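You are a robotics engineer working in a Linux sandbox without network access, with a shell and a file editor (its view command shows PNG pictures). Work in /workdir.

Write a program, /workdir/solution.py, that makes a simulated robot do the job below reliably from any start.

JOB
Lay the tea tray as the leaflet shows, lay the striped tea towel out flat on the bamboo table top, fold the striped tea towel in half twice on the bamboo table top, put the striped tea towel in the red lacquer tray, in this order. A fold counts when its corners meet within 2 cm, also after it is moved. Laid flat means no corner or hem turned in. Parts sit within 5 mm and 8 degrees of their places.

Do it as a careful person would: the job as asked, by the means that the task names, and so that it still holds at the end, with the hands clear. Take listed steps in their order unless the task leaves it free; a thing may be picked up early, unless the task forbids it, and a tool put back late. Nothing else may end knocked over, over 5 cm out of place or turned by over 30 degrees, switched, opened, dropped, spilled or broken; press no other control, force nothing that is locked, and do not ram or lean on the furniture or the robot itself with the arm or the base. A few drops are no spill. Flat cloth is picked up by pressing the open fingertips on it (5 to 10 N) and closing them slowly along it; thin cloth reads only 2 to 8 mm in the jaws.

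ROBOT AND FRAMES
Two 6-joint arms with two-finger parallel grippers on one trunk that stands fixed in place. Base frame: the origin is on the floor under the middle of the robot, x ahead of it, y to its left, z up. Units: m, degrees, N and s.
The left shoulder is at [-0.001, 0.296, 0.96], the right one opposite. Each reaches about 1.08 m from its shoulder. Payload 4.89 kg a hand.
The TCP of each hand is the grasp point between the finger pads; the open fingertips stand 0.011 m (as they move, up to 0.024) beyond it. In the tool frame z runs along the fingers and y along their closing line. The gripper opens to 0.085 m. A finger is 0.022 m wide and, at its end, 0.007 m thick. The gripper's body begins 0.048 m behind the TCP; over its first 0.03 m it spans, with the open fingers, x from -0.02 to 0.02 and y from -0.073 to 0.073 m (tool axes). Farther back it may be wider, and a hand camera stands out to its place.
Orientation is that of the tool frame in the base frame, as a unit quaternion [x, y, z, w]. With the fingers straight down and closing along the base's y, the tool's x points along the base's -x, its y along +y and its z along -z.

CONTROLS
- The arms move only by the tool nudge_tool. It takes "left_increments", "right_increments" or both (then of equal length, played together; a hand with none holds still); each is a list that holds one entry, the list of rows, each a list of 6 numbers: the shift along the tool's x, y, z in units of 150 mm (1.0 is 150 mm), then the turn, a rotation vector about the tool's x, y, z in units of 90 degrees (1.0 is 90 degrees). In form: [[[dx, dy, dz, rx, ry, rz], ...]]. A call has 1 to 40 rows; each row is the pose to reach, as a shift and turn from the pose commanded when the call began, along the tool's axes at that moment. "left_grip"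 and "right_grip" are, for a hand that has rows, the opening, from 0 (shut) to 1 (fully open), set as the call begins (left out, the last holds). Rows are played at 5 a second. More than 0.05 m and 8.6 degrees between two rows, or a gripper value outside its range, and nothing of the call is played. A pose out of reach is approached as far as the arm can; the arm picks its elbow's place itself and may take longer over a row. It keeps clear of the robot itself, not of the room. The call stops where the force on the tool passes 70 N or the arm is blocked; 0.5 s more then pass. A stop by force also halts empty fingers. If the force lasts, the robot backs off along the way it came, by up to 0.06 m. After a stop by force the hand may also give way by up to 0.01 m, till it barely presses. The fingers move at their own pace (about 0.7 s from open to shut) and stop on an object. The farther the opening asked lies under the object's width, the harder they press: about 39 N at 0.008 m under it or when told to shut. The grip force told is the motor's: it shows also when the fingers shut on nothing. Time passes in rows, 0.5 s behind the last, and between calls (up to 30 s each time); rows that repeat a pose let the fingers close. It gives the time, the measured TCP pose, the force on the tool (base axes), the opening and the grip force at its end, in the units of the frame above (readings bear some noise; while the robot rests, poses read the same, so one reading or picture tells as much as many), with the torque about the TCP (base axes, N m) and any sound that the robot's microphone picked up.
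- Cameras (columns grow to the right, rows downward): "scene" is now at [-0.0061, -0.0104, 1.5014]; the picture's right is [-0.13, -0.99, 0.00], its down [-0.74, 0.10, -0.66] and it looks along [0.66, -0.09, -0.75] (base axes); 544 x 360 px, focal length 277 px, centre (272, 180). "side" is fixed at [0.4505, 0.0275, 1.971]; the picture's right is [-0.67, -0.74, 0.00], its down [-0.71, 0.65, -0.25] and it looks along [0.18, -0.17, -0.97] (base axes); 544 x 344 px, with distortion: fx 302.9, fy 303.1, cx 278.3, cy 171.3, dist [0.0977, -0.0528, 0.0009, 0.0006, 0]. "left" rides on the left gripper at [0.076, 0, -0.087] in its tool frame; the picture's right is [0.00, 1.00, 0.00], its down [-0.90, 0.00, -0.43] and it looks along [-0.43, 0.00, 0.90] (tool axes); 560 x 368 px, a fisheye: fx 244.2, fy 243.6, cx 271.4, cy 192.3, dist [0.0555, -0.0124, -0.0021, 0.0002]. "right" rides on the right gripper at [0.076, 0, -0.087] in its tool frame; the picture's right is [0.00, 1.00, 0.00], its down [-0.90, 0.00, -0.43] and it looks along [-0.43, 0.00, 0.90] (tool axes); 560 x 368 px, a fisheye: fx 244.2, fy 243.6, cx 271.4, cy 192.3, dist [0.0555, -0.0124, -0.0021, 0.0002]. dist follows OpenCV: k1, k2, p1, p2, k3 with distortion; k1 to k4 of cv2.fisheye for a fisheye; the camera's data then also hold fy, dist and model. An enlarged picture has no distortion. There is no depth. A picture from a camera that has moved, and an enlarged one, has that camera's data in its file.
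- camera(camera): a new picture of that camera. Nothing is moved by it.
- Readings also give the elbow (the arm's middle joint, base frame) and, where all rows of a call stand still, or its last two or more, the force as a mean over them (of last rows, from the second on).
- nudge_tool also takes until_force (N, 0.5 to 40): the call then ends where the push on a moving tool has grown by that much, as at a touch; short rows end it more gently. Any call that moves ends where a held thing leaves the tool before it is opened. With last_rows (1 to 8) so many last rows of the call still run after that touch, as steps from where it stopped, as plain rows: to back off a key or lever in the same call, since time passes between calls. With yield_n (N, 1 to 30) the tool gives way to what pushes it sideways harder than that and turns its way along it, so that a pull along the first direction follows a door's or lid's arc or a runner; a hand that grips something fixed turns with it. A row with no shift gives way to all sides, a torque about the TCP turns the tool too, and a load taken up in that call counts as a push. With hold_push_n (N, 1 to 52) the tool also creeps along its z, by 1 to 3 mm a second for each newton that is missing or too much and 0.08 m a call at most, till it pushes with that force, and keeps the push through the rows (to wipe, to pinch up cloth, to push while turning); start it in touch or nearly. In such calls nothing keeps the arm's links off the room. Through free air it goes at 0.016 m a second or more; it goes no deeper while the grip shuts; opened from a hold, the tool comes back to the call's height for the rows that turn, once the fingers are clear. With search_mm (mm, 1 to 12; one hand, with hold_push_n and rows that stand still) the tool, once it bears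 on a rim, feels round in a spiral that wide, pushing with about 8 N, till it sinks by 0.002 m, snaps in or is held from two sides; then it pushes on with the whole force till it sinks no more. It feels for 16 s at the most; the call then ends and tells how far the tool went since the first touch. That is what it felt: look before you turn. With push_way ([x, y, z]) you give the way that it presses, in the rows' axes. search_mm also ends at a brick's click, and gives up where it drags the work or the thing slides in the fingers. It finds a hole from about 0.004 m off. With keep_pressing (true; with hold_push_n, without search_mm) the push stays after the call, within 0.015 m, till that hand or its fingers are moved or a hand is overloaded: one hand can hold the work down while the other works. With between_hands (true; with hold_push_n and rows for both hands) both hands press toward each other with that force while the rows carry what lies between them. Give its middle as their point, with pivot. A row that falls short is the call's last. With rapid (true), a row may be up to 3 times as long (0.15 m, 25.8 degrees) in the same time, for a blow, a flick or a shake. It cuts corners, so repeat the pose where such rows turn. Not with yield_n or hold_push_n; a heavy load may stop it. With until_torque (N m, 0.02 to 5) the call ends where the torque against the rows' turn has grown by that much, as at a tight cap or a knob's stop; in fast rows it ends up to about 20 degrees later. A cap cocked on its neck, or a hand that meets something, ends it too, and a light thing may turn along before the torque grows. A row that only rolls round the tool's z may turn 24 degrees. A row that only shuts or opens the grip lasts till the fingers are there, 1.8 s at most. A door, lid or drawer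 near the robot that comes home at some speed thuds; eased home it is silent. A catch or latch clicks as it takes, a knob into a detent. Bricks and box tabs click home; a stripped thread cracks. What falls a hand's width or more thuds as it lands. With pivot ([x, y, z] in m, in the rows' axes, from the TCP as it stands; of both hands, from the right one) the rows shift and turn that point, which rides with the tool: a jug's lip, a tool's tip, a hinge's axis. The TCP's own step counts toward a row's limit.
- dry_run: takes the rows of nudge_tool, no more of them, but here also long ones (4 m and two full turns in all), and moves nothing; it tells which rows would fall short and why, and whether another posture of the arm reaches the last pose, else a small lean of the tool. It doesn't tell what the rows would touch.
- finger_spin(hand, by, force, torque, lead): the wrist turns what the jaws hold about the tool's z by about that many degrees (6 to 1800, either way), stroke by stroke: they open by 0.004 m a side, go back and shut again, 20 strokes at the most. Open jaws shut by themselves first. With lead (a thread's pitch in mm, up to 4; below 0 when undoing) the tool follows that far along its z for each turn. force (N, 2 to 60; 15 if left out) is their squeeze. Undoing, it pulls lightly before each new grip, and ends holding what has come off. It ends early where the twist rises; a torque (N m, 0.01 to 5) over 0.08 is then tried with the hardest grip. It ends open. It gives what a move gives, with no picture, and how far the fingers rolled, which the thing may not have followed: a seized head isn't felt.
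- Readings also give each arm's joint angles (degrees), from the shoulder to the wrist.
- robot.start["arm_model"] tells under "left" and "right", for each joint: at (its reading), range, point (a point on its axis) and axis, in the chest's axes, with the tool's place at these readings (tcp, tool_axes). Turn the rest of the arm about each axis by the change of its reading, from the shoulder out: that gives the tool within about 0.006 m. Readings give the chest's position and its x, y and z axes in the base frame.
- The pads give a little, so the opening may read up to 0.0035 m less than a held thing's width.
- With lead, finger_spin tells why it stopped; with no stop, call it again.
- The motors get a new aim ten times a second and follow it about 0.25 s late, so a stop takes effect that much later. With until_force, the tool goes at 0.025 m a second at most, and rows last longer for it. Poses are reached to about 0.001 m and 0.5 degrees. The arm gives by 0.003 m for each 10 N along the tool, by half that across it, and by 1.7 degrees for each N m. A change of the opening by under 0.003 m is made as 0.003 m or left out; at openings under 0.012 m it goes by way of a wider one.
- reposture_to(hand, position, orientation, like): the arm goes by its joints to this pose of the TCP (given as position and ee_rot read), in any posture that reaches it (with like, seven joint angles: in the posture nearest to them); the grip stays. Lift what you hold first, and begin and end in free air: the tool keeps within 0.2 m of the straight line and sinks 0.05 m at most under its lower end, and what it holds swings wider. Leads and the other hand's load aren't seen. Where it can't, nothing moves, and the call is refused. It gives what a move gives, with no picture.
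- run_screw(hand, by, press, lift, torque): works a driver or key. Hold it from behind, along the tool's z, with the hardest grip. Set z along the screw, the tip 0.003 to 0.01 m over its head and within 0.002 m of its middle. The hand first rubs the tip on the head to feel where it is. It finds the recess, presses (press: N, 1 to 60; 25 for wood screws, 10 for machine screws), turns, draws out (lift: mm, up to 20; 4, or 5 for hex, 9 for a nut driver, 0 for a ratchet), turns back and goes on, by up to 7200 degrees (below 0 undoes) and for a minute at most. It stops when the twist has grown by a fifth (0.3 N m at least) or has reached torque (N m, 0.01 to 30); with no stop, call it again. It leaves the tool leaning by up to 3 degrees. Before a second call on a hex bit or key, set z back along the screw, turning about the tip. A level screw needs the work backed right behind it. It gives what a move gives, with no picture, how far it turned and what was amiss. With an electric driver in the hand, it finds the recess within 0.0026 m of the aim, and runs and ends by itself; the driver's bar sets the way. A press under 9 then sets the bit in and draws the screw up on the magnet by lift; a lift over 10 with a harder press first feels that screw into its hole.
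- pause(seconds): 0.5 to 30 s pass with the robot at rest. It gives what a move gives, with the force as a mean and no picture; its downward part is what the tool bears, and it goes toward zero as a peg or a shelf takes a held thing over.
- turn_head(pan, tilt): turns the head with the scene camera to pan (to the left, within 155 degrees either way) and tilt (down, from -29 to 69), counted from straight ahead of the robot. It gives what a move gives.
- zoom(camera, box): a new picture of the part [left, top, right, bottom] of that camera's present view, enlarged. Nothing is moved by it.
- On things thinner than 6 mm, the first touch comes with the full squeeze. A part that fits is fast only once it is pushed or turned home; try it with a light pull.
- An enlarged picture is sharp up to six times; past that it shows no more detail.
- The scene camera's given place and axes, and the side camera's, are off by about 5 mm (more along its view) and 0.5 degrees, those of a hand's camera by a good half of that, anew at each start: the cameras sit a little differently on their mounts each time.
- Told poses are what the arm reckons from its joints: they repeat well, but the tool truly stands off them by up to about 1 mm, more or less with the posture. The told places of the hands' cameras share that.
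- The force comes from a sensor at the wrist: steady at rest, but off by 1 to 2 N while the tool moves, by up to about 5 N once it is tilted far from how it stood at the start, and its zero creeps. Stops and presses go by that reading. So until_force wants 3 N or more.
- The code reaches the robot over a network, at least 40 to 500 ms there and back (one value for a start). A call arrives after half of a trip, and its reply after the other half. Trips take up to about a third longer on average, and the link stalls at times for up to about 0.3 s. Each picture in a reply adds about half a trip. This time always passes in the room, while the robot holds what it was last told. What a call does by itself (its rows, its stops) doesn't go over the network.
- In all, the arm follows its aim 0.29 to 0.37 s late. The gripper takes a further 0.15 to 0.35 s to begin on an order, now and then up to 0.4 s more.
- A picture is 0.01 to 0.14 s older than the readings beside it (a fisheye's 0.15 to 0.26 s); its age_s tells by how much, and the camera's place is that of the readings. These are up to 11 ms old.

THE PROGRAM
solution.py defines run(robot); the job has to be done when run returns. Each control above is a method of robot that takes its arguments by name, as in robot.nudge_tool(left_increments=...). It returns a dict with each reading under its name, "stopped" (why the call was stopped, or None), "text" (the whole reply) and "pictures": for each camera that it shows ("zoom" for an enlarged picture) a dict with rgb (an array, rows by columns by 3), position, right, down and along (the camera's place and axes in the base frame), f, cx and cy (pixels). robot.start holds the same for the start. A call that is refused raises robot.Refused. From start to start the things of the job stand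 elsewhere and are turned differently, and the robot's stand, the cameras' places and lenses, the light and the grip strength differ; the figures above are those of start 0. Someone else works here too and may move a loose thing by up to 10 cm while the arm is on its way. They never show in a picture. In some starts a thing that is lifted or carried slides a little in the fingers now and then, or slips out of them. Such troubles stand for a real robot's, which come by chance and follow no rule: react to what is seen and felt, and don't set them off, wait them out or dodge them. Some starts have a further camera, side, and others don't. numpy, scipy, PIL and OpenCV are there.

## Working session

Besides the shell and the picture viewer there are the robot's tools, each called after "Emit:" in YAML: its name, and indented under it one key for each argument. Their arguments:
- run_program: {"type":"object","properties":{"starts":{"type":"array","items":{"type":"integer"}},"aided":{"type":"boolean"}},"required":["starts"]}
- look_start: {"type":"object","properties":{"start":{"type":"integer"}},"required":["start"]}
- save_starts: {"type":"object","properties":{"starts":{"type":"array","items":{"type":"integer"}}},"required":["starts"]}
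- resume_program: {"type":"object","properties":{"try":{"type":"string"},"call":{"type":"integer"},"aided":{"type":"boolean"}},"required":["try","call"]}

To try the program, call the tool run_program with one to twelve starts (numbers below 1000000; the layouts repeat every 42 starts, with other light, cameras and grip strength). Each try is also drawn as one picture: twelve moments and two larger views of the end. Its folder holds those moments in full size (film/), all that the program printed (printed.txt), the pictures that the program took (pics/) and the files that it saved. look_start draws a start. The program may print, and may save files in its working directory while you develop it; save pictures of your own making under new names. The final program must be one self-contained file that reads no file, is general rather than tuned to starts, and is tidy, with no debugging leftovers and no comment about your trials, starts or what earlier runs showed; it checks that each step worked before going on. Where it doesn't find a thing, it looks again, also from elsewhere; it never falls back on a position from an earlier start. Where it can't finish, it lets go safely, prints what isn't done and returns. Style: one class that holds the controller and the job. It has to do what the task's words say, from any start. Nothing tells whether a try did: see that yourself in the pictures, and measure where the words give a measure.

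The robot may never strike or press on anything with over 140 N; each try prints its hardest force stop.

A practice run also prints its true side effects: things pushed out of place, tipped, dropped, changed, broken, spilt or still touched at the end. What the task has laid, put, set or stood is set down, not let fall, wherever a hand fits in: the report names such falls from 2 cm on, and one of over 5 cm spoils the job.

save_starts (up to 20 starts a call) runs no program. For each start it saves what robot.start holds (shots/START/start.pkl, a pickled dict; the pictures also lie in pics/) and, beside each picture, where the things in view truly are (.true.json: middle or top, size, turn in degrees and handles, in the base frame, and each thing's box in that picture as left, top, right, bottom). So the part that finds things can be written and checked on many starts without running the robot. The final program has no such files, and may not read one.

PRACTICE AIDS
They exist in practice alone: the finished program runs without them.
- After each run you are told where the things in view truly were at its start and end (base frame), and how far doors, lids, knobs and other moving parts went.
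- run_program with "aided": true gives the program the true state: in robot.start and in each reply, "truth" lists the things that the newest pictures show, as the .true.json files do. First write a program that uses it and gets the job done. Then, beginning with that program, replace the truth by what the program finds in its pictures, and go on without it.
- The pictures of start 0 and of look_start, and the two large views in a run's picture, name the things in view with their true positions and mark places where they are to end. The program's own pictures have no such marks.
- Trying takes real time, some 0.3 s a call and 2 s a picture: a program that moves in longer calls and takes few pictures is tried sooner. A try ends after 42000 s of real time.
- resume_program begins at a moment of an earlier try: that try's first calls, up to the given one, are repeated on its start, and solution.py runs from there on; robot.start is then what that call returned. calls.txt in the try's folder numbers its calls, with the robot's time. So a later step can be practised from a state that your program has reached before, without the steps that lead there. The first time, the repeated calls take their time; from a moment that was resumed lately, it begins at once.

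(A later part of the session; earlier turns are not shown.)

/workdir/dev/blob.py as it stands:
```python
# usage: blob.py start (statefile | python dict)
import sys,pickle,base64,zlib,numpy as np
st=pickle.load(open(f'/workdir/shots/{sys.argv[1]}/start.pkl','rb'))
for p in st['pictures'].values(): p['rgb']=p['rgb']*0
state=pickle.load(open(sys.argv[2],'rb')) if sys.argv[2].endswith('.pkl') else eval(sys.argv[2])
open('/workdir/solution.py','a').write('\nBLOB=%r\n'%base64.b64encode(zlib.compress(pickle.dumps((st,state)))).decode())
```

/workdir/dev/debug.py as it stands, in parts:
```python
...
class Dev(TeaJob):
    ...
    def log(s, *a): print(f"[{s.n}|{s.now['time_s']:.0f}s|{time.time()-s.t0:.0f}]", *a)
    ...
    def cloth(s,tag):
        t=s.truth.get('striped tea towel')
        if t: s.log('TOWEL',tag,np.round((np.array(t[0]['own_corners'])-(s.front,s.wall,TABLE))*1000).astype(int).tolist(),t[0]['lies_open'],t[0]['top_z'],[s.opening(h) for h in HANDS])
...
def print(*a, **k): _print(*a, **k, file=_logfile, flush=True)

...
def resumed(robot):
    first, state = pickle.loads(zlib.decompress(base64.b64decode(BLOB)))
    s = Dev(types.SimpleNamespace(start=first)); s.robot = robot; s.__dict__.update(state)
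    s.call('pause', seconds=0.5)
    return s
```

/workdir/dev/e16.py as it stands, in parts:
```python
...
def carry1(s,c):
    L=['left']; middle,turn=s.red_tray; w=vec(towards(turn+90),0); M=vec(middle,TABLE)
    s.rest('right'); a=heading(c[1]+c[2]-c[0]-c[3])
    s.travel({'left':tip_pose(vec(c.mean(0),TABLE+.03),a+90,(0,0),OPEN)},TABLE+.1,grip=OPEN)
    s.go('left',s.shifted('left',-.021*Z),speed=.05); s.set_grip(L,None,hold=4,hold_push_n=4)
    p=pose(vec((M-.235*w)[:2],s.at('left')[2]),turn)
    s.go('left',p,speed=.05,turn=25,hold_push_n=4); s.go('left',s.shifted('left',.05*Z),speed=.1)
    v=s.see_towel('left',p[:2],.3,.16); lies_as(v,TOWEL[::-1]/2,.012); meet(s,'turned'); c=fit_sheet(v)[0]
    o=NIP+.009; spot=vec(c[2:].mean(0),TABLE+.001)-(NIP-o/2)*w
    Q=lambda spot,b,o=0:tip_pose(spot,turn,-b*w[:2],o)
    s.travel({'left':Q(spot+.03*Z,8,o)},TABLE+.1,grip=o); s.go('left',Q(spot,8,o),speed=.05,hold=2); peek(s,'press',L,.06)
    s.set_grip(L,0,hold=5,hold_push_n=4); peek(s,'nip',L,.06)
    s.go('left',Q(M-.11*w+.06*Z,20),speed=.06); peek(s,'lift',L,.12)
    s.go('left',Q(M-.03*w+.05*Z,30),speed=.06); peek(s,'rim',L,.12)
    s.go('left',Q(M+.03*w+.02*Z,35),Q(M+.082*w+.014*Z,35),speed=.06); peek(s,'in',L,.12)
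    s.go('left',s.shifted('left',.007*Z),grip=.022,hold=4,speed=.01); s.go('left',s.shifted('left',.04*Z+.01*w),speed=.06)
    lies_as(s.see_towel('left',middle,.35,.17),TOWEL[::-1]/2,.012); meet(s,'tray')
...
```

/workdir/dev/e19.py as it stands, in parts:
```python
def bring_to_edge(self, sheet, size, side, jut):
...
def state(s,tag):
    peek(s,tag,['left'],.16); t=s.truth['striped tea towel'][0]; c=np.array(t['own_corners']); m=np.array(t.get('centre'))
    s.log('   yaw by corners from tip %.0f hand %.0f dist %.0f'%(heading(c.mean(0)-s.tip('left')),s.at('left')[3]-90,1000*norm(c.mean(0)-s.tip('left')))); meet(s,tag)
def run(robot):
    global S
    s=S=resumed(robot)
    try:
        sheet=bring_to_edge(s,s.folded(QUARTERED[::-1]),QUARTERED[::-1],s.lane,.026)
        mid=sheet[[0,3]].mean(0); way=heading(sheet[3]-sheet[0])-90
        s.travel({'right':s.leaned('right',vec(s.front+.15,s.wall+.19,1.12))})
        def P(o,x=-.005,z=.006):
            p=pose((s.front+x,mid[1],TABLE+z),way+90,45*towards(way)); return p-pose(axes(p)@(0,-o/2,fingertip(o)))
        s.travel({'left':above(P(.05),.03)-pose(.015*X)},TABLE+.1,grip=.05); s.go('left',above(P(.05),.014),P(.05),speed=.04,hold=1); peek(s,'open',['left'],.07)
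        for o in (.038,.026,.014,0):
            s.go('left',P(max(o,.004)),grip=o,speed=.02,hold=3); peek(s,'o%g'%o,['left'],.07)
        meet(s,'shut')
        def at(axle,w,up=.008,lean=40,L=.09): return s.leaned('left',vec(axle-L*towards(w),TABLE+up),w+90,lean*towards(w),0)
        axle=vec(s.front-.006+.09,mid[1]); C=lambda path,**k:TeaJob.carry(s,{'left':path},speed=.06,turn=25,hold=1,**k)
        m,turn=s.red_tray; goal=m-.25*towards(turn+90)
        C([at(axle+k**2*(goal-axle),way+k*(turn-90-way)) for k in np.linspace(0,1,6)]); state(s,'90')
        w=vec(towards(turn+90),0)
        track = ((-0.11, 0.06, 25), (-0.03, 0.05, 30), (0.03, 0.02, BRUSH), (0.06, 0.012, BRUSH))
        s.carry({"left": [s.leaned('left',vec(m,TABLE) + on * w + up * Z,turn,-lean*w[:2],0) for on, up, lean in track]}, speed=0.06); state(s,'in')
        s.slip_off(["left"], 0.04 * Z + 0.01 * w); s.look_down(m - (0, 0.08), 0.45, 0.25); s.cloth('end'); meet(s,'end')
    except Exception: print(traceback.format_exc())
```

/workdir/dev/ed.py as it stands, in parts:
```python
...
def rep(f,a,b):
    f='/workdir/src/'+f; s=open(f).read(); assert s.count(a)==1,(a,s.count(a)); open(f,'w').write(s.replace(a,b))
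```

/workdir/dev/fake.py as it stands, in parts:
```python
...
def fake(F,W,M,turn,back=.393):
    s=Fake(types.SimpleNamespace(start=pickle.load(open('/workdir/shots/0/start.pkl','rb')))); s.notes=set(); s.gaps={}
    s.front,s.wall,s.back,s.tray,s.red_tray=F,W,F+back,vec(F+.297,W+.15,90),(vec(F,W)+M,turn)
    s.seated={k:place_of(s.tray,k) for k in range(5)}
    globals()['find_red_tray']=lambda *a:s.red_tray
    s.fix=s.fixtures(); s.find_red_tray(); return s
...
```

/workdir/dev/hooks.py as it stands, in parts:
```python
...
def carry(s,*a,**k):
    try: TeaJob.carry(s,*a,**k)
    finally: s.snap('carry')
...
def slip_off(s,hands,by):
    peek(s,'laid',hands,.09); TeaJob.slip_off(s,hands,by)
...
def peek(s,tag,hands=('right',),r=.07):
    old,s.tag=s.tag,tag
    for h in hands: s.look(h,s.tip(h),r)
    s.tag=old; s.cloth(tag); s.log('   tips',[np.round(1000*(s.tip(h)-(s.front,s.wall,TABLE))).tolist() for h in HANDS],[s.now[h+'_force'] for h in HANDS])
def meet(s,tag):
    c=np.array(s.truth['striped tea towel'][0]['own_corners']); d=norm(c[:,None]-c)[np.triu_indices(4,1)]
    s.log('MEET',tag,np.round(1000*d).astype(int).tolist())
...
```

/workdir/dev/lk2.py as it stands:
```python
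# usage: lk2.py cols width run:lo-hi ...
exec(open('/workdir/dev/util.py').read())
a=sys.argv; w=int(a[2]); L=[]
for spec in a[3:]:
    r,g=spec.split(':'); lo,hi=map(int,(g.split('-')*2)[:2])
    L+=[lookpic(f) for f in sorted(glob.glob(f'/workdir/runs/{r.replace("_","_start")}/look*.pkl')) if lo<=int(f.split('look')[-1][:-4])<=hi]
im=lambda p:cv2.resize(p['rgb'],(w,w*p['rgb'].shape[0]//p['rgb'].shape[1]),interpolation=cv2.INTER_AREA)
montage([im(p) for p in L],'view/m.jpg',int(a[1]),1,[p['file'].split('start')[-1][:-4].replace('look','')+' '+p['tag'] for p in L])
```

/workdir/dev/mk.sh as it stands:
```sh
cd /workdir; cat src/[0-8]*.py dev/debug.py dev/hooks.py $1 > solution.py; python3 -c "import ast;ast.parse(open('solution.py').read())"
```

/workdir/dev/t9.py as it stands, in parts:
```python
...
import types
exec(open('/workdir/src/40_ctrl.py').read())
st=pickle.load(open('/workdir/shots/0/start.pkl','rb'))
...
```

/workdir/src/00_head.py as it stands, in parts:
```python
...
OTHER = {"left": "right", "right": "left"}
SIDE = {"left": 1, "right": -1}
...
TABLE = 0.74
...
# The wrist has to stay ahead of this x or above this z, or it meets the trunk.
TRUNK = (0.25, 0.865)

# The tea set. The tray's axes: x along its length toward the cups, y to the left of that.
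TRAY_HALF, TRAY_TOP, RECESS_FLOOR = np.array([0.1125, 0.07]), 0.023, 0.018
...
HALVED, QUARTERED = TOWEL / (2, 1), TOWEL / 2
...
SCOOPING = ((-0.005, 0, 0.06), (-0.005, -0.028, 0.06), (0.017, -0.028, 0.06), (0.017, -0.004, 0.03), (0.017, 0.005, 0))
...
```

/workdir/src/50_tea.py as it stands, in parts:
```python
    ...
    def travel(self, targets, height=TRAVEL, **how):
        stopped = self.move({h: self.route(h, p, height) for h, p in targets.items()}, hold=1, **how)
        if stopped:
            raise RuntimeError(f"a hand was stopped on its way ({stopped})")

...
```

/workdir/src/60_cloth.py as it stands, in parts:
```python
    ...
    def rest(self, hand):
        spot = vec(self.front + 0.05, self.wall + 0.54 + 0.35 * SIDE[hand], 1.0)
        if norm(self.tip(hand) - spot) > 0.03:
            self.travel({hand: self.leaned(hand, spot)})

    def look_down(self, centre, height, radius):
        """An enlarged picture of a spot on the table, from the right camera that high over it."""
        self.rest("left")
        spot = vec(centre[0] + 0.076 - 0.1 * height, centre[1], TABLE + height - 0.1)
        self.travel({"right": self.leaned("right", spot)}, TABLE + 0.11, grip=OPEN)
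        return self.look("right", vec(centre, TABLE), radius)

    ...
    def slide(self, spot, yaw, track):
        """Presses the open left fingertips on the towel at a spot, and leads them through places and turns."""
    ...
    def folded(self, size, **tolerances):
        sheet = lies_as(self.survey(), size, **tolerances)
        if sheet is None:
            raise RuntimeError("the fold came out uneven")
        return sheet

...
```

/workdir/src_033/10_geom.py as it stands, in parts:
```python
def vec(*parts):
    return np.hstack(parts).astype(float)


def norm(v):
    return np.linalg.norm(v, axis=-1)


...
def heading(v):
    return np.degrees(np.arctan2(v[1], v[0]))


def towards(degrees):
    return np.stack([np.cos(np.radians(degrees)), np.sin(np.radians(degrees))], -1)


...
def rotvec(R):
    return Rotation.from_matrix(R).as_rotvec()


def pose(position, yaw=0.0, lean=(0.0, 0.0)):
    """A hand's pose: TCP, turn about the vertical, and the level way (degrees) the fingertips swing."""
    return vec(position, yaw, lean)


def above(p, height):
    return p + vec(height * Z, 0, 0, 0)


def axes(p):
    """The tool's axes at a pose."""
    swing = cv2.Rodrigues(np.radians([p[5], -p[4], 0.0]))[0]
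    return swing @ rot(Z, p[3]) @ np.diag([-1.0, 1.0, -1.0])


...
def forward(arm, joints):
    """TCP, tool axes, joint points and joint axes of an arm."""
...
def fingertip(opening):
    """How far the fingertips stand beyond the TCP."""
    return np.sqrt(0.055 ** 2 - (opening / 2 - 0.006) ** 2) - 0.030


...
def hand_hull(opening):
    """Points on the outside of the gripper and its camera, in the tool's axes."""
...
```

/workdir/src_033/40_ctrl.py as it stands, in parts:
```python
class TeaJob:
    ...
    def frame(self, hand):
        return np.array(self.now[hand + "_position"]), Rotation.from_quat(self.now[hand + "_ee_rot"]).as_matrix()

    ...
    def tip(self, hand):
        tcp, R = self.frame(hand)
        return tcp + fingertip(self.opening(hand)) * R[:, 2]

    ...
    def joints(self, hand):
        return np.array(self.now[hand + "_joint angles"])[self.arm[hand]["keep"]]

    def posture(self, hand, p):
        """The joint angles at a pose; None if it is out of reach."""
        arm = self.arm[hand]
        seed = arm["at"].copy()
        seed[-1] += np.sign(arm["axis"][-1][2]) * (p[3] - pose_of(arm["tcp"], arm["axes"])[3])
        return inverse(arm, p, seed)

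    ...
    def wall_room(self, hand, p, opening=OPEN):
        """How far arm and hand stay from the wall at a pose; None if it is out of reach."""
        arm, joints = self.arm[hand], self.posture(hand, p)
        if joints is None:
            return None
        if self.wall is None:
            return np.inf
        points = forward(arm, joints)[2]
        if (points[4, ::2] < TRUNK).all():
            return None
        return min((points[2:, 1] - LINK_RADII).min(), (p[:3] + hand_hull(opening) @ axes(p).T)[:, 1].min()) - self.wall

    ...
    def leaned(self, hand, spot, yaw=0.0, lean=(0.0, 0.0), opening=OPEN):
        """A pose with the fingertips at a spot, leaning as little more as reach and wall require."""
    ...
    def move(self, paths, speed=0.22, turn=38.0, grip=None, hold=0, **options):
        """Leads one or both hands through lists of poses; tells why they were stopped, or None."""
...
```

View /workdir/view/m.jpg

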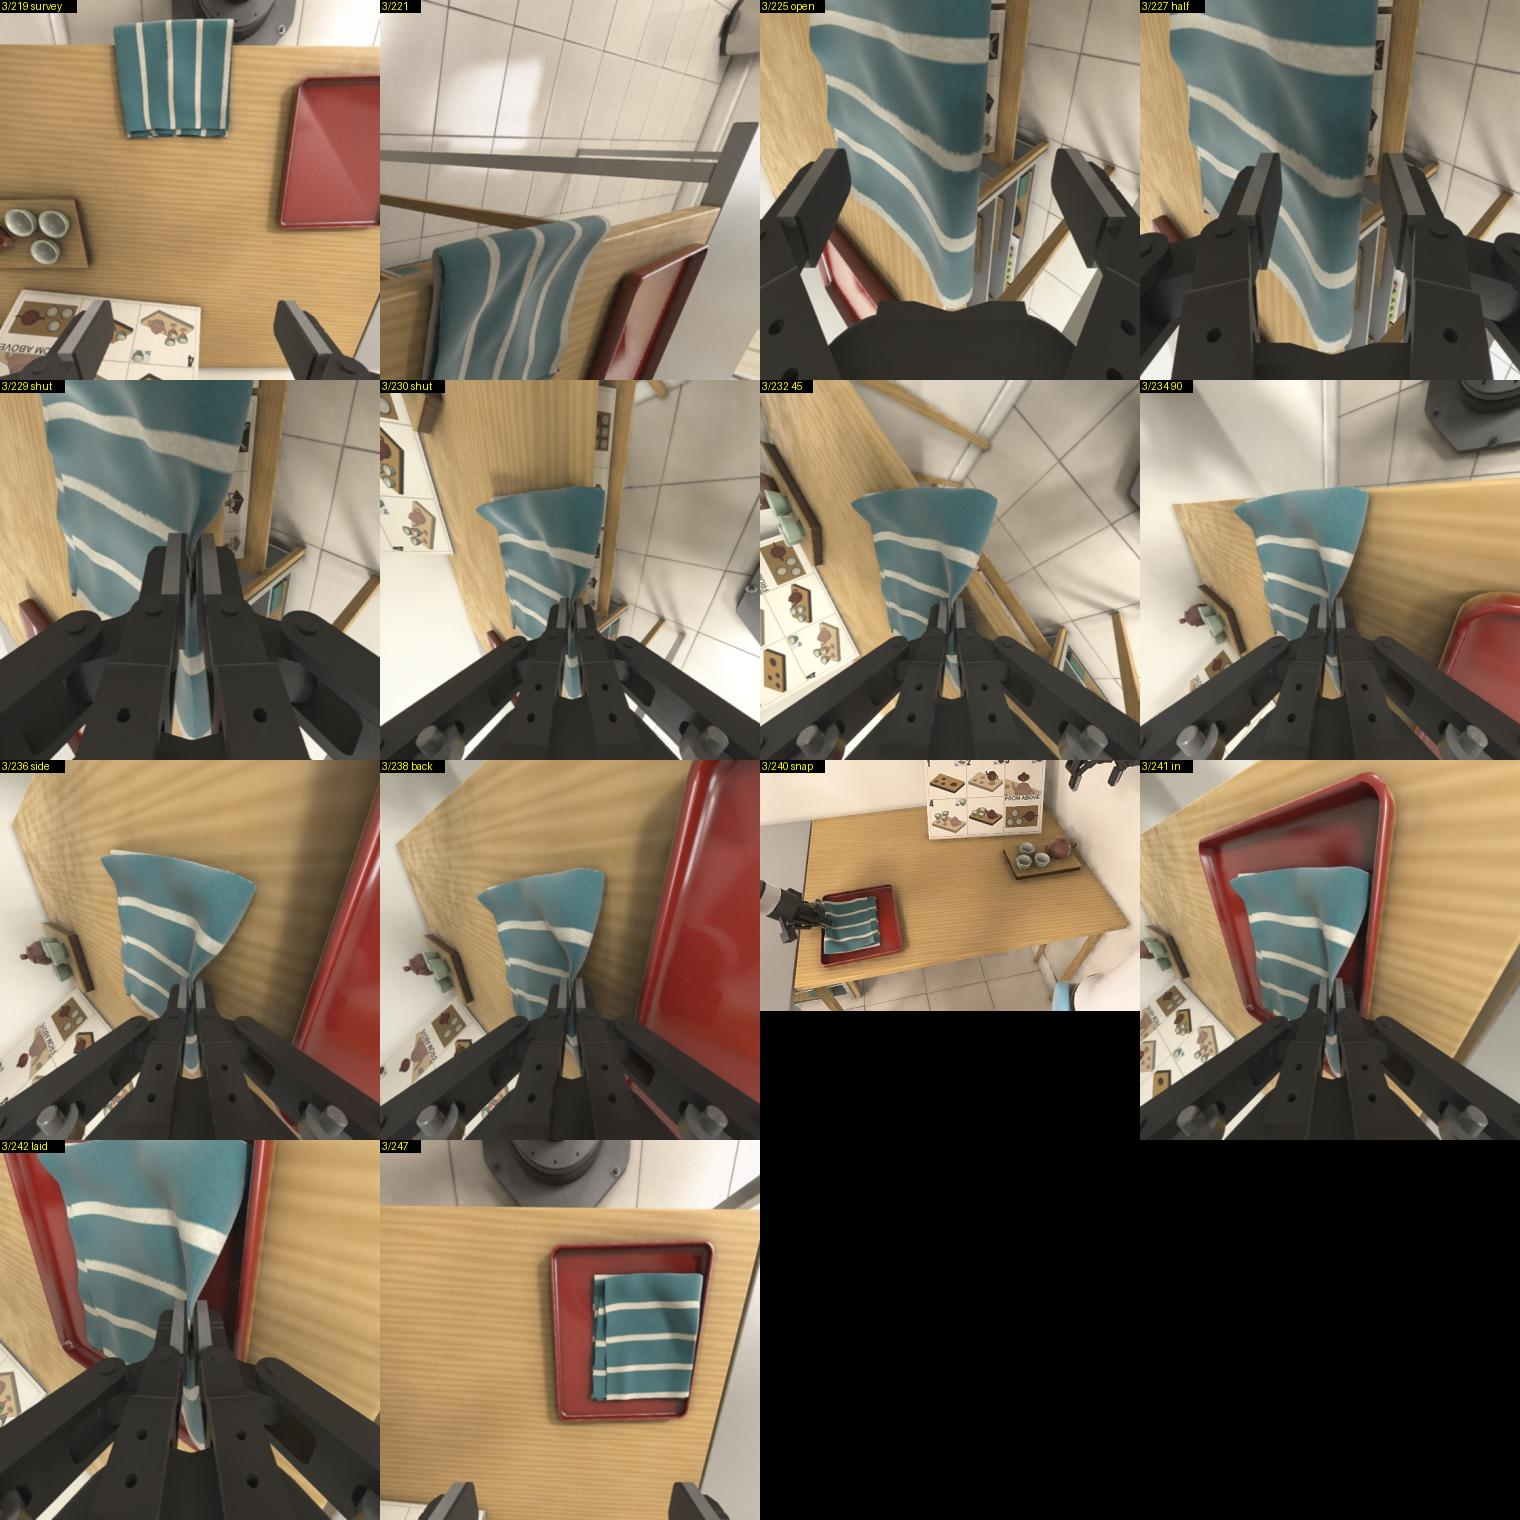

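```bash
cd /workdir; sed -i "s/\[k for k in s.now if 'reach' in k\])/[(k,v) for k,v in s.now.items() if 'reach' in k],s.joints(h).round())/" dev/debug.py
cat > dev/e18.py <<'E'
def run(robot):
    global S
    s=S=Dev(robot)
    for rp in ((.5,-.5,1.15),(.6,-.45,1.0)):
      s.travel({'right':pose(rp),'left':pose((.45,-.05,.9),90,(40,0))})
      print('RIGHT',rp,forward(s.arm['right'],s.joints('right'))[2].round(2).tolist())
      for F in (.335,.385,.435):
        for y in (-.24,-.2,-.16,-.12):
          line=[]
          for way,lean in ((0,35),(0,45),(-10,40),(-20,40)):
                p=pose((F-.01,y,TABLE),way+90,lean*towards(way)); p=p-pose(axes(p)@(0,-.025,fingertip(.05)))
                tcp,R=s.frame('left')
                rows=[vec((q[:3]-tcp)@R/.15,rotvec(R.T@axes(q))/(np.pi/2)).tolist() for q in (above(p,.1),p)]
                r=robot.dry_run(left_increments=[rows])['text']; j=s.posture('left',p)
                line.append('ok' if 'every' in r else r[28:90].replace('the arm would meet ','')+(str(j.round()) if way==0 and lean==45 else ''))
          print(F,y,line)
E
sh dev/mk.sh dev/e18.py
```

```text
(no output)
```

Emit:
run_program:
  starts: [21]
  aided: true

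```text
start 21: the program ran to its end; ended at 19 s after 98 calls; force stops 0; side effects: none; picture: runs/039_start21/film.png
truly, at the start (base frame, m): clay teapot middle [0.506, -0.584, 0.767], turned -85.0 degrees; teapot lid middle [0.388, -0.628, 0.754], turned -165.0 degrees; small tea cup middle [0.395, -0.541, 0.756], turned -163.0 degrees; small tea cup middle [0.419, -0.425, 0.756], turned 107.0 degrees; small tea cup middle [0.521, -0.302, 0.756], turned -112.0 degrees; striped tea towel middle [0.554, -0.164, 0.76], its own corners [[0.585, -0.063, 0.741], [0.518, -0.161, 0.741], [0.548, -0.278, 0.741], [0.66, -0.086, 0.741]], 23% lying open; bamboo table top top [0.684, -0.22, 0.74], turned -90.0 degrees; towel tray top [0.555, 0.069, 0.744], turned -98.0 degrees; red lacquer tray middle [0.555, 0.069, 0.749], turned -98.0 degrees; tea tray middle [0.634, -0.535, 0.751], turned -90.0 degrees; leaflet middle [0.843, -0.333, 0.873], turned -84.0 degrees
truly, at the end (base frame, m): clay teapot middle [0.506, -0.584, 0.767], turned -85.0 degrees; teapot lid middle [0.388, -0.628, 0.754], turned -165.0 degrees; small tea cup middle [0.395, -0.541, 0.756], turned -163.0 degrees; small tea cup middle [0.419, -0.425, 0.756], turned 107.0 degrees; small tea cup middle [0.521, -0.302, 0.756], turned -112.0 degrees; striped tea towel middle [0.554, -0.164, 0.76], its own corners [[0.585, -0.063, 0.741], [0.518, -0.161, 0.741], [0.548, -0.278, 0.741], [0.66, -0.086, 0.741]], 23% lying open; bamboo table top top [0.684, -0.22, 0.74], turned -90.0 degrees; towel tray top [0.555, 0.069, 0.744], turned -98.0 degrees; red lacquer tray middle [0.555, 0.069, 0.749], turned -98.0 degrees; tea tray middle [0.634, -0.535, 0.751], turned -90.0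 degrees; leaflet middle [0.843, -0.333, 0.873], turned -84.0 degrees
```

```bash
cd /workdir; cut -c1-330 runs/039_start21/log.txt; python3 - <<'E'
import pickle,numpy as np
s=pickle.load(open('/workdir/shots/0/start.pkl','rb'))
for h in ('left','right'): print(h,{k:np.round(v,3).tolist() for k,v in s['arm_model'][h].items() if k in('at','range','point')})
E
ls runs/038_start3/film
```

```text
RIGHT (0.5, -0.5, 1.15) [[0.06, -0.42, 0.96], [0.12, -0.3, 0.96], [0.0, -0.38, 1.38], [0.35, -0.57, 1.39], [0.41, -0.45, 1.39], [0.5, -0.5, 1.29]]
0.335 -0.24 ['row 1, 2 (row 1: the other arm; short by 0.', 'row 1, 2 (row 1: the other arm; short by 0.[ 73.  54.  94. 164. 133. 157.]', 'row 1, 2 (row 1: the other arm; short by 0.', 'row 1, 2 (row 1: the other arm; short by 0.']
0.335 -0.2 ['row 1, 2 (row 1: the other arm; short by 0.', 'row 1, 2 (row 1: the other arm; short by 0.[ 72.  51. 101. 170. 132. 155.]', 'ok', 'ok']
0.335 -0.16 ['ok', 'ok', 'ok', 'ok']
0.335 -0.12 ['ok', 'ok', 'ok', 'ok']
0.385 -0.24 ['row 1, 2 (row 1: the other arm; short by 0.', 'row 1, 2 (row 1: the other arm; short by 0.[ 69.  55.  92. 167. 131. 151.]', 'row 1, 2 (row 1: the other arm; short by 0.', 'ok']
0.385 -0.2 ['row 2 (row 2: the other arm; short by 0.084', 'row 1, 2 (row 1: the other arm; short by 0.[ 68.  52.  99. 173. 131. 150.]', 'ok', 'ok']
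0.385 -0.16 ['ok', 'ok', 'ok', 'ok']
0.385 -0.12 ['ok', 'ok', 'ok', 'ok']
0.435 -0.24 ['ok', 'row 1, 2 (row 1: the other arm; short by 0.[ 65.  57.  89. 169. 130. 146.]', 'ok', 'ok']
0.435 -0.2 ['ok', 'row 2 (row 2: the other arm; short by 0.088[ 63.  54.  97. 175. 129. 145.]', 'ok', 'ok']
0.435 -0.16 ['ok', 'ok', 'ok', 'ok']
0.435 -0.12 ['ok', 'ok', 'ok', 'ok']
RIGHT (0.6, -0.45, 1.0) [[0.06, -0.42, 0.96], [0.1, -0.29, 0.96], [0.12, -0.43, 1.38], [0.47, -0.54, 1.24], [0.5, -0.42, 1.24], [0.6, -0.45, 1.14]]
0.335 -0.24 ['row 1, 2 (row 1: the other arm; short by 0.', 'row 1, 2 (row 1: the other arm; short by 0.[ 73.  54.  94. 164. 133. 157.]', 'row 1, 2 (row 1: the other arm; short by 0.', 'row 1, 2 (row 1: the other arm; short by 0.']
0.335 -0.2 ['row 1, 2 (row 1: the other arm; short by 0.', 'row 1, 2 (row 1: the other arm; short by 0.[ 72.  51. 101. 170. 132. 155.]', 'ok', 'ok']
0.335 -0.16 ['ok', 'ok', 'ok', 'ok']
0.335 -0.12 ['ok', 'ok', 'ok', 'ok']
0.385 -0.24 ['row 1, 2 (row 1: the other arm; short by 0.', 'row 1, 2 (row 1: the other arm; short by 0.[ 69.  55.  92. 167. 131. 151.]', 'row 1, 2 (row 1: the other arm; short by 0.', 'ok']
0.385 -0.2 ['row 2 (row 2: the other arm; short by 0.069', 'row 1, 2 (row 1: the other arm; short by 0.[ 68.  52.  99. 173. 131. 150.]', 'ok', 'ok']
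0.385 -0.16 ['ok', 'ok', 'ok', 'ok']
0.385 -0.12 ['ok', 'ok', 'ok', 'ok']
0.435 -0.24 ['ok', 'row 1, 2 (row 1: the other arm; short by 0.[ 65.  57.  89. 169. 130. 146.]', 'ok', 'ok']
0.435 -0.2 ['ok', 'ok', 'ok', 'ok']
0.435 -0.16 ['ok', 'ok', 'ok', 'ok']
0.435 -0.12 ['ok', 'ok', 'ok', 'ok']
left {'at': [26.2, 19.83, 0.0, 85.04, 104.85, 90.0, 26.18], 'range': [[-170.0, 170.0], [-95.0, 112.0], [0.0, 0.0], [2.0, 164.0], [-66.0, 273.0], [-170.0, 170.0], [-175.0, 175.0]], 'point': [[0.06, 0.42, 0.0], [-0.001, 0.296, 0.0], [-0.001, 0.296, 0.0], [0.186, 0.35, 0.4], [0.526, 0.183, 0.299], [0.47, 0.069, 0.299], [0.56, 0.025, 0.199]]}
right {'at': [-7.06, -14.06, 0.0, 117.88, 103.79, 89.96, -6.99], 'range': [[-170.0, 170.0], [-95.0, 112.0], [0.0, 0.0], [2.0, 164.0], [-66.0, 273.0], [-170.0, 170.0], [-175.0, 175.0]], 'point': [[0.06, -0.42, 0.0], [0.077, -0.283, 0.0], [0.077, -0.283, 0.0], [-0.042, -0.4, 0.412], [0.336, -0.447, 0.319], [0.352, -0.321, 0.319], [0.451, -0.333, 0.219]]}
00_515s.png
01_515s.png
02_515s.png
03_542s.png
04_542s.png
05_542s.png
06_542s.png
07_542s.png
08_542s.png
09_550s.png
10_550s.png
11_550s.png
```

```bash
cd /workdir/dev; cat > t42.py <<'E'
from fake import *
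s=fake(.385,-.685,(.2,.77),0); R=[]
for l in open('/workdir/runs/039_start21/log.txt'):
    if l[0]=='R': continue
    F,y=map(float,l.split()[:2]); L=eval(l.split(' ',2)[2])
    for (way,lean),r in zip(((0,35),(0,45),(-10,40),(-20,40)),L):
        p=pose((F-.01,y,TABLE),way+90,lean*towards(way)); p=p-pose(axes(p)@(0,-.025,fingertip(.05)))
        P=[forward(s.arm['left'],s.posture('left',q))[2] for q in (p,above(p,.1))]
        R.append((round(min(norm(a[4]-s.arm['right']['point'][0]) for a in P),3),round(min(norm(a[4]-s.arm['right']['point'][1]) for a in P),3),r[:2]))
print(' '.join('%.3f/%.3f%s'%r for r in sorted(R)))
E
python3 t42.py
```

```text
0.274/0.137ro 0.274/0.137ro 0.279/0.145ro 0.279/0.145ro 0.281/0.147ro 0.281/0.147ro 0.291/0.164ro 0.291/0.164ro 0.291/0.165ro 0.291/0.165ro 0.305/0.168ro 0.305/0.168ro 0.308/0.190ok 0.308/0.190ok 0.311/0.177ro 0.311/0.177ro 0.313/0.175ro 0.313/0.175ro 0.316/0.179ro 0.316/0.179ro 0.319/0.183ro 0.319/0.183ro 0.323/0.197ok 0.323/0.197ok 0.325/0.195ok 0.325/0.195ro 0.327/0.196ro 0.327/0.196ro 0.331/0.194ro 0.331/0.194ro 0.337/0.203ok 0.337/0.203ok 0.340/0.216ok 0.340/0.216ok 0.343/0.205ok 0.343/0.205ok 0.347/0.212ok 0.347/0.212ok 0.349/0.222ok 0.349/0.222ok 0.351/0.214ok 0.351/0.214ok 0.352/0.215ok 0.352/0.215ok 0.357/0.220ok 0.357/0.220ok 0.357/0.227ok 0.357/0.227ok 0.359/0.226ok 0.359/0.226ok 0.362/0.229ok 0.362/0.229ok 0.369/0.231ok 0.369/0.231ok 0.373/0.238ok 0.373/0.238ok 0.373/0.245ok 0.373/0.245ok 0.381/0.243ok 0.381/0.243ok 0.383/0.247ok 0.383/0.247ok 0.383/0.253ok 0.383/0.253ok 0.389/0.252ok 0.389/0.252ok 0.389/0.252ok 0.389/0.252ok 0.391/0.259ok 0.391/0.259ok 0.394/0.258ok 0.394/0.258ok 0.394/0.259ok 0.394/0.259ok 0.398/0.264ok 0.398/0.264ok 0.406/0.269ok 0.406/0.269ok 0.406/0.275ok 0.406/0.275ok 0.409/0.273ok 0.409/0.273ok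 0.418/0.280ok 0.418/0.280ok 0.418/0.285ok 0.418/0.285ok 0.419/0.282ok 0.419/0.282ok 0.426/0.291ok 0.426/0.291ok 0.444/0.306ok 0.444/0.306ok 0.445/0.308ok 0.445/0.308ok 0.452/0.318ok 0.452/0.318ok
```

```bash
cd /workdir/dev; cat > p_tmp.py <<'E'
from ed import *
rep('00_head.py','TRUNK = (0.25, 0.865)\n','TRUNK = (0.25, 0.865)\nSHOULDER_ROOM = 0.35\n')
rep('40_ctrl.py','if (points[4, ::2] < TRUNK).all():','if (points[4, ::2] < TRUNK).all() or norm(points[4] - self.arm[OTHER[hand]]["point"][0]) < SHOULDER_ROOM:')
s=open('e19.py').read()
s=s.replace("s.lane,.026)","s.lane+.04,.026)").replace("        s.travel({'right':s.leaned('right',vec(s.front+.15,s.wall+.19,1.12))})\n","        s.rest('right')\n")
open('e19.py','w').write(s)
E
python3 p_tmp.py; cd ..; sh dev/mk.sh dev/e19.py; python3 dev/blob.py 3 runs/035_start3/state207.pkl
```

```text
(no output)
```

Emit:
resume_program:
  try: "035_start3"
  call: 207
  aided: true

```text
start 3: the program ran to its end; ended at 589 s after 35 calls; force stops 0; side effects: none; picture: runs/040_start3/film.png
truly, at the start (base frame, m): clay teapot middle [0.504, -0.56, 0.767], turned -89.0 degrees; teapot lid middle [0.438, -0.346, 0.754], turned 131.0 degrees; small tea cup middle [0.512, -0.445, 0.756], turned 67.0 degrees; small tea cup middle [0.432, -0.44, 0.756], turned -9.0 degrees; small tea cup middle [0.501, -0.226, 0.756], turned 33.0 degrees; striped tea towel middle [0.705, -0.121, 0.763], its own corners [[0.72, -0.003, 0.741], [0.67, -0.123, 0.741], [0.677, -0.247, 0.741], [0.837, -0.104, 0.741]], 26% lying open; towel tray top [0.545, 0.129, 0.744], turned -88.0 degrees; red lacquer tray middle [0.545, 0.129, 0.749], turned -88.0 degrees
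truly, at the end (base frame, m): clay teapot middle [0.685, -0.546, 0.785], turned -90.0 degrees; teapot lid middle [0.684, -0.544, 0.82], turned 131.0 degrees; small tea cup middle [0.709, -0.437, 0.774], turned 67.0 degrees; small tea cup middle [0.651, -0.467, 0.774], turned -9.0 degrees; small tea cup middle [0.653, -0.406, 0.774], turned 33.0 degrees; striped tea towel middle [0.548, 0.125, 0.748], its own corners [[0.634, 0.047, 0.745], [0.634, 0.058, 0.754], [0.629, 0.051, 0.752], [0.634, 0.075, 0.752]], 27% lying open; bamboo table top top [0.734, -0.17, 0.74], turned -90.0 degrees; towel tray top [0.545, 0.129, 0.744], turned -88.0 degrees; red lacquer tray middle [0.545, 0.129, 0.749], turned -88.0 degrees
```

```bash
cd /workdir; cut -c1-200 runs/040_start3/log.txt | tail -n +4
```

```text
[219|542s|68] TOWEL check2 [[125, 594, 1], [115, 593, 12], [124, 589, 8], [114, 587, 12]] 0.26 0.758 [0.0853, 0.0853]
[219|542s|68] SHEET True ([144.0, 181.0, 146.0, 180.0], 0.0228, [2.0, 4.0, 3.0, 7.0]) area 0.998
[219|542s|68] CHECKPOINT 219 
[219|542s|68] JUT [-0.0249 -0.0264]
[223|552s|84] TOWEL open [[125, 594, 1], [115, 593, 12], [124, 589, 8], [114, 587, 12]] 0.26 0.756 [0.0504, 0.0853]
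[223|552s|84]    tips [[-23.0, 503.0, -11.0], [51.0, 190.0, 260.0]] [[-0.2, -1.2, -0.9], [0.2, -0.4, -0.2]]
[225|555s|95] TOWEL o0.038 [[125, 594, 1], [114, 593, 12], [124, 588, 8], [110, 589, 14]] 0.26 0.754 [0.0384, 0.0853]
[225|555s|95]    tips [[-19.0, 503.0, -8.0], [51.0, 190.0, 260.0]] [[-0.8, -1.6, -1.0], [0.2, -0.4, -0.2]]
[227|558s|106] TOWEL o0.026 [[125, 594, 1], [114, 593, 12], [124, 588, 8], [109, 589, 14]] 0.26 0.754 [0.0264, 0.0853]
[227|558s|106]    tips [[-14.0, 503.0, -3.0], [51.0, 190.0, 260.0]] [[-1.1, -1.4, -1.4], [0.1, -0.5, -0.2]]
[229|560s|117] TOWEL o0.014 [[125, 594, 1], [115, 593, 12], [125, 588, 7], [108, 590, 13]] 0.26 0.754 [0.0144, 0.0853]
[229|560s|117]    tips [[-10.0, 503.0, 1.0], [51.0, 190.0, 260.0]] [[-1.6, -1.1, -0.8], [0.0, -0.6, -0.4]]
[231|562s|132] TOWEL o0 [[121, 594, 1], [111, 593, 12], [121, 588, 7], [104, 590, 13]] 0.25 0.758 [0.0024, 0.0853]
[231|562s|132]    tips [[-7.0, 504.0, 5.0], [51.0, 190.0, 260.0]] [[-0.3, -1.1, -1.5], [0.3, -0.4, 0.0]]
[231|562s|132] MEET shut [15, 8, 21, 12, 8, 18]
[233|570s|177] TOWEL 90 [[244, 468, 1], [243, 479, 13], [238, 468, 8], [242, 486, 13]] 0.26 0.765 [0.0024, 0.0853]
[233|570s|177]    tips [[165.0, 608.0, 12.0], [51.0, 190.0, 260.0]] [[-1.9, -1.2, -0.7], [0.0, -0.5, -0.1]]
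[233|570s|177]    yaw by corners from tip -60 hand -89 dist 153
[233|570s|177] MEET 90 [16, 9, 22, 13, 7, 19]
[235|576s|213] TOWEL carry [[251, 686, 5], [251, 697, 14], [246, 690, 12], [250, 714, 12]] 0.26 0.768 [0.0024, 0.0853]
[236|576s|216] TOWEL in [[251, 686, 5], [251, 697, 14], [246, 690, 12], [250, 714, 12]] 0.26 0.768 [0.0024, 0.0853]
[236|576s|216]    tips [[160.0, 827.0, 15.0], [51.0, 190.0, 260.0]] [[-1.0, -2.5, 1.5], [0.0, -0.7, 0.1]]
[236|576s|216]    yaw by corners from tip -55 hand -88 dist 158
[236|576s|216] MEET in [14, 9, 29, 9, 17, 24]
[237|576s|219] TOWEL laid [[251, 686, 5], [251, 697, 14], [246, 690, 12], [250, 714, 12]] 0.26 0.768 [0.0024, 0.0853]
[237|576s|219]    tips [[160.0, 827.0, 15.0], [51.0, 190.0, 260.0]] [[-1.0, -2.5, 1.5], [0.0, -0.7, 0.1]]
[242|588s|245] TOWEL end [[251, 686, 5], [251, 697, 14], [246, 690, 12], [251, 714, 12]] 0.27 0.765 [0.0224, 0.0853]
[242|588s|245] MEET end [14, 9, 29, 9, 17, 25]
```

```bash
cd /workdir; python3 dev/lk2.py 4 380 040_3:220-233 040_3:237 040_3:242
```

```text
(no output)
```

View /workdir/view/m.jpg

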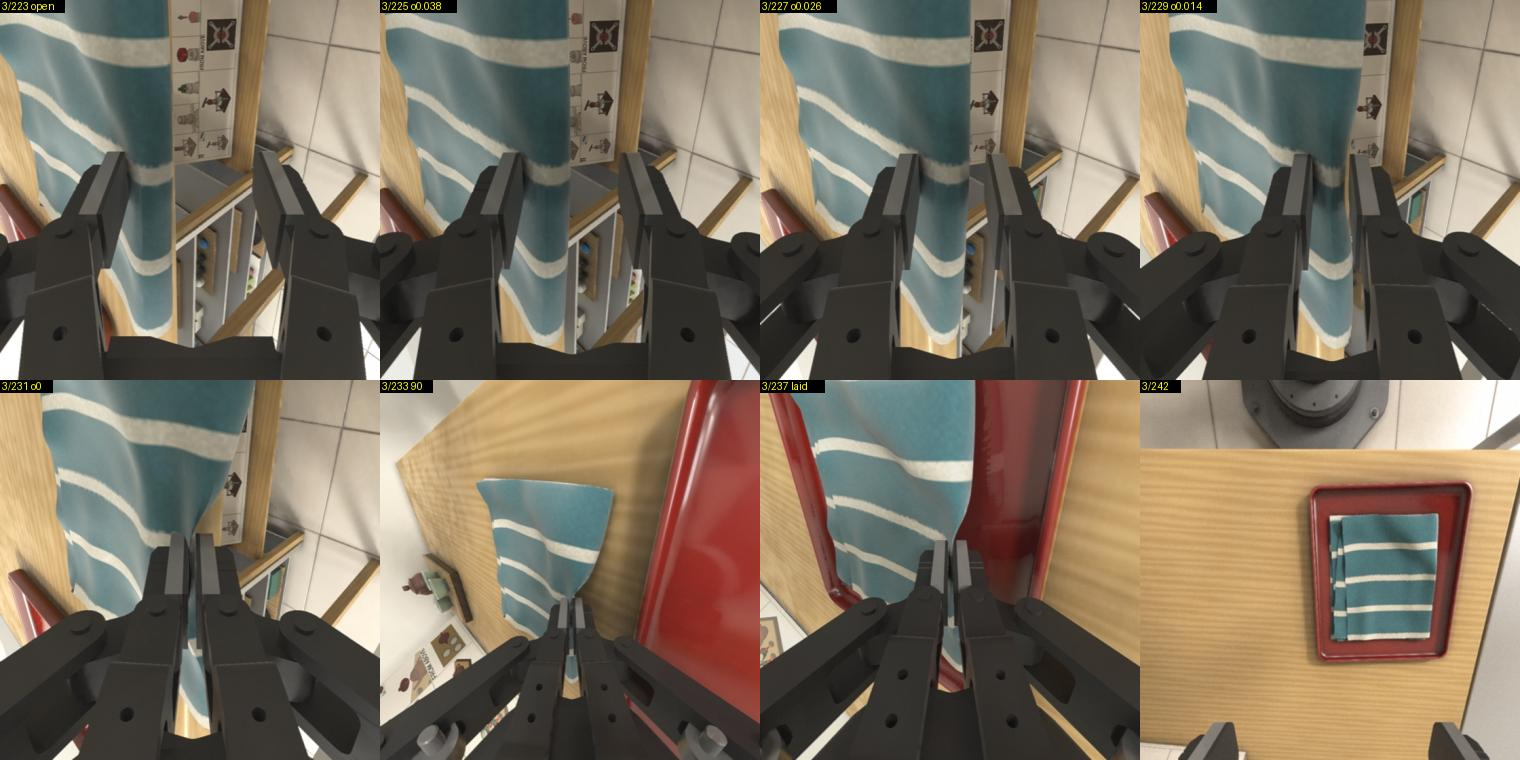

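```bash
cd /workdir
python3 - <<'E'
s=open('dev/e19.py').read()
s=s[:s.index('def run(')]+'''
def scoop_poses(self, hand, side, way, lean, roll):
    poses = []
    for inside, height, opening in SCOOPING:
        p = pose((self.front, side - inside * SIDE[hand], TABLE + height), way + 90*roll, lean * towards(way))
        p = p - pose(axes(p) @ (0, roll*opening / 2, fingertip(opening)))
        hull = p[:3] + hand_hull(opening) @ axes(p).T
        lowest = hull[hull[:, 2] < TABLE + 0.003]
        poses.append(p + pose((self.front - 0.002 - lowest[:, 0].max()) * X))
    return poses
def run(robot):
    global S
    s=S=resumed(robot)
    try:
        sheet=s.folded(QUARTERED[::-1])
        s.slide(sheet.mean(0),-70,np.linspace(vec(sheet.mean(0),0),(s.front+.13,s.lane+.02,90),4)[1:])
        sheet=bring_to_edge(s,s.folded(QUARTERED),QUARTERED,s.lane+.02,.023)
        s.rest('right')
        P=scoop_poses(s,'left',sheet[3][1],-45,40,1)
        s.travel({'left':P[0]},TABLE+.1,grip=.06)
        for stage,(_,_,o) in enumerate(SCOOPING[1:],1):
            s.move({'left':[P[stage]]},speed=.05,grip=o,hold=stage-1)
            if stage>1: peek(s,'st%d'%stage,['left'],.06)
        meet(s,'shut')
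        m,turn=s.red_tray; g0=s.tip('left')[:2]; c0=sheet.mean(0); e0=heading(g0-c0); L=.12
        a0=g0-L*towards(e0); a1=m+(norm(g0-c0)-L)*towards(e0+turn); rm=.75*(heading(a1-a0)-e0)
        def at(k,r,up): return s.leaned('left',vec(a0+k*(a1-a0)+L*towards(e0+r),TABLE+up),45+r,40*towards(r-45),0)
        C=lambda path,**k:s.carry({'left':path},speed=.06,turn=25,hold=1,**k)
        C([at(0,rm*.1,.008),at(0,rm*.4,.008),at(.03,rm*.7,.015),at(.1,rm,.035)]); state(s,'swung')
        C([at(.55,rm,.035)]); state(s,'rim')
        C([at(.9,rm,.03)]); state(s,'over')
        C([at(.97,rm+(turn-rm)/3,.03),at(1,rm+(turn-rm)*2/3,.025),at(1,turn,.01)]); state(s,'in')
        s.slip_off(["left"], 0.04 * Z + 0.03 * vec(towards(135+turn),0)); s.look_down(m - (0, 0.08), 0.45, 0.25); s.cloth('end'); meet(s,'end')
    except Exception: print(traceback.format_exc())
'''
open('dev/e20.py','w').write(s)
E
sh dev/mk.sh dev/e20.py; python3 dev/blob.py 3 runs/035_start3/state207.pkl
```

```text
(no output)
```

Emit:
resume_program:
  try: "035_start3"
  call: 207
  aided: true

```text
start 3: the program ran to its end; ended at 615 s after 48 calls; force stops 0; side effects: none; picture: runs/041_start3/film.png
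truly, at the start (base frame, m): clay teapot middle [0.504, -0.56, 0.767], turned -89.0 degrees; teapot lid middle [0.438, -0.346, 0.754], turned 131.0 degrees; small tea cup middle [0.512, -0.445, 0.756], turned 67.0 degrees; small tea cup middle [0.432, -0.44, 0.756], turned -9.0 degrees; small tea cup middle [0.501, -0.226, 0.756], turned 33.0 degrees; striped tea towel middle [0.705, -0.121, 0.763], its own corners [[0.72, -0.003, 0.741], [0.67, -0.123, 0.741], [0.677, -0.247, 0.741], [0.837, -0.104, 0.741]], 26% lying open; towel tray top [0.545, 0.129, 0.744], turned -88.0 degrees; red lacquer tray middle [0.545, 0.129, 0.749], turned -88.0 degrees
truly, at the end (base frame, m): clay teapot middle [0.685, -0.546, 0.785], turned -90.0 degrees; teapot lid middle [0.684, -0.544, 0.82], turned 131.0 degrees; small tea cup middle [0.709, -0.437, 0.774], turned 67.0 degrees; small tea cup middle [0.651, -0.467, 0.774], turned -9.0 degrees; small tea cup middle [0.653, -0.406, 0.774], turned 33.0 degrees; striped tea towel middle [0.526, 0.144, 0.752], its own corners [[0.458, 0.212, 0.75], [0.457, 0.204, 0.759], [0.462, 0.215, 0.751], [0.46, 0.2, 0.761]], 22% lying open; bamboo table top top [0.734, -0.17, 0.74], turned -90.0 degrees; towel tray top [0.545, 0.129, 0.744], turned -88.0 degrees; red lacquer tray middle [0.545, 0.129, 0.749], turned -88.0 degrees
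```

```bash
cd /workdir; cut -c1-200 runs/041_start3/log.txt | grep -v -e CHECKP -e "yaw by" -e "TOWEL carry"; python3 dev/lk2.py 5 300 041_3:219-290
```

```text
[210|518s|11] TOWEL check2 [[286, 592, 1], [276, 590, 12], [285, 586, 8], [275, 584, 12]] 0.26 0.761 [0.02, 0.0853]
[210|518s|11] SHEET True ([149.0, 181.0, 148.0, 180.0], 0.0014, [3.0, 3.0, 3.0, 2.0]) area 1.032
[219|542s|206] TOWEL check2 [[41, 557, 1], [41, 546, 11], [46, 556, 7], [47, 544, 13]] 0.26 0.761 [0.0853, 0.0853]
[219|542s|206] SHEET True ([179.0, 150.0, 181.0, 150.0], 0.0012, [3.0, 3.0, 4.0, 2.0]) area 1.039
[228|564s|309] TOWEL check2 [[-18, 557, -7], [-21, 546, 7], [-15, 557, 4], [-17, 544, 9]] 0.26 0.757 [0.0853, 0.0853]
[228|564s|309] SHEET True ([171.0, 150.0, 168.0, 151.0], 0.0015, [3.0, 4.0, 2.0, 2.0]) area 0.983
[228|564s|309] JUT [-0.0242 -0.0257]
[233|575s|347] TOWEL st2 [[-18, 553, -8], [-21, 546, 8], [-15, 557, 5], [-17, 544, 10]] 0.26 0.757 [0.0604, 0.0853]
[233|575s|347]    tips [[6.0, 524.0, -8.0], [50.0, 190.0, 260.0]] [[-0.6, -0.8, -1.1], [0.3, -0.5, 0.2]]
[235|578s|366] TOWEL st3 [[-16, 553, 13], [-20, 545, 15], [-14, 556, 14], [-16, 544, 15]] 0.26 0.757 [0.0304, 0.0853]
[235|578s|366]    tips [[-1.0, 532.0, 5.0], [50.0, 190.0, 260.0]] [[-0.4, -0.8, -0.4], [0.2, -0.7, 0.0]]
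[237|580s|385] TOWEL st4 [[-13, 552, 22], [-18, 545, 22], [-11, 555, 25], [-15, 545, 22]] 0.25 0.765 [0.004, 0.0853]
[237|580s|385]    tips [[-5.0, 540.0, 8.0], [50.0, 190.0, 260.0]] [[-0.8, -2.5, 4.4], [0.1, -0.6, 0.1]]
[237|580s|385] MEET shut [9, 5, 7, 13, 3, 11]
[240|585s|456] TOWEL swung [[105, 626, 51], [96, 626, 52], [106, 626, 55], [97, 624, 52]] 0.25 0.795 [0.004, 0.0853]
[240|585s|456]    tips [[99.0, 613.0, 37.0], [50.0, 190.0, 260.0]] [[-0.8, -1.1, -0.7], [0.4, -0.7, -0.1]]
[240|585s|456] MEET swung [9, 4, 8, 10, 2, 10]
[243|590s|526] TOWEL rim [[150, 754, 54], [141, 754, 55], [151, 754, 57], [142, 752, 54]] 0.25 0.797 [0.004, 0.0853]
[243|590s|526]    tips [[144.0, 741.0, 40.0], [50.0, 190.0, 260.0]] [[-0.8, -1.2, -0.3], [0.0, -0.7, 0.2]]
[243|590s|526] MEET rim [9, 3, 8, 10, 2, 10]
[246|594s|592] TOWEL over [[182, 854, 49], [173, 855, 49], [183, 855, 52], [174, 852, 49]] 0.25 0.792 [0.004, 0.0853]
[246|594s|592]    tips [[177.0, 841.0, 34.0], [50.0, 190.0, 260.0]] [[-0.6, -1.6, -0.9], [0.3, -0.8, 0.1]]
[246|594s|592] MEET over [9, 3, 8, 10, 3, 10]
[249|599s|638] TOWEL in [[82, 836, 31], [77, 830, 31], [84, 838, 34], [80, 829, 31]] 0.22 0.774 [0.004, 0.0853]
[249|599s|638]    tips [[90.0, 825.0, 17.0], [50.0, 190.0, 260.0]] [[1.0, 1.6, 3.7], [0.3, -0.5, 0.3]]
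[249|599s|638] MEET in [8, 4, 7, 11, 3, 10]
[250|599s|642] TOWEL laid [[82, 836, 31], [77, 830, 31], [84, 838, 34], [80, 829, 31]] 0.22 0.774 [0.004, 0.0853]
[250|599s|642]    tips [[90.0, 825.0, 17.0], [50.0, 190.0, 260.0]] [[1.0, 1.6, 3.7], [0.3, -0.5, 0.3]]
[255|614s|698] TOWEL end [[75, 851, 10], [74, 843, 19], [79, 854, 11], [77, 839, 21]] 0.22 0.775 [0.022, 0.0853]
[255|614s|698] MEET end [12, 5, 16, 14, 5, 18]
```

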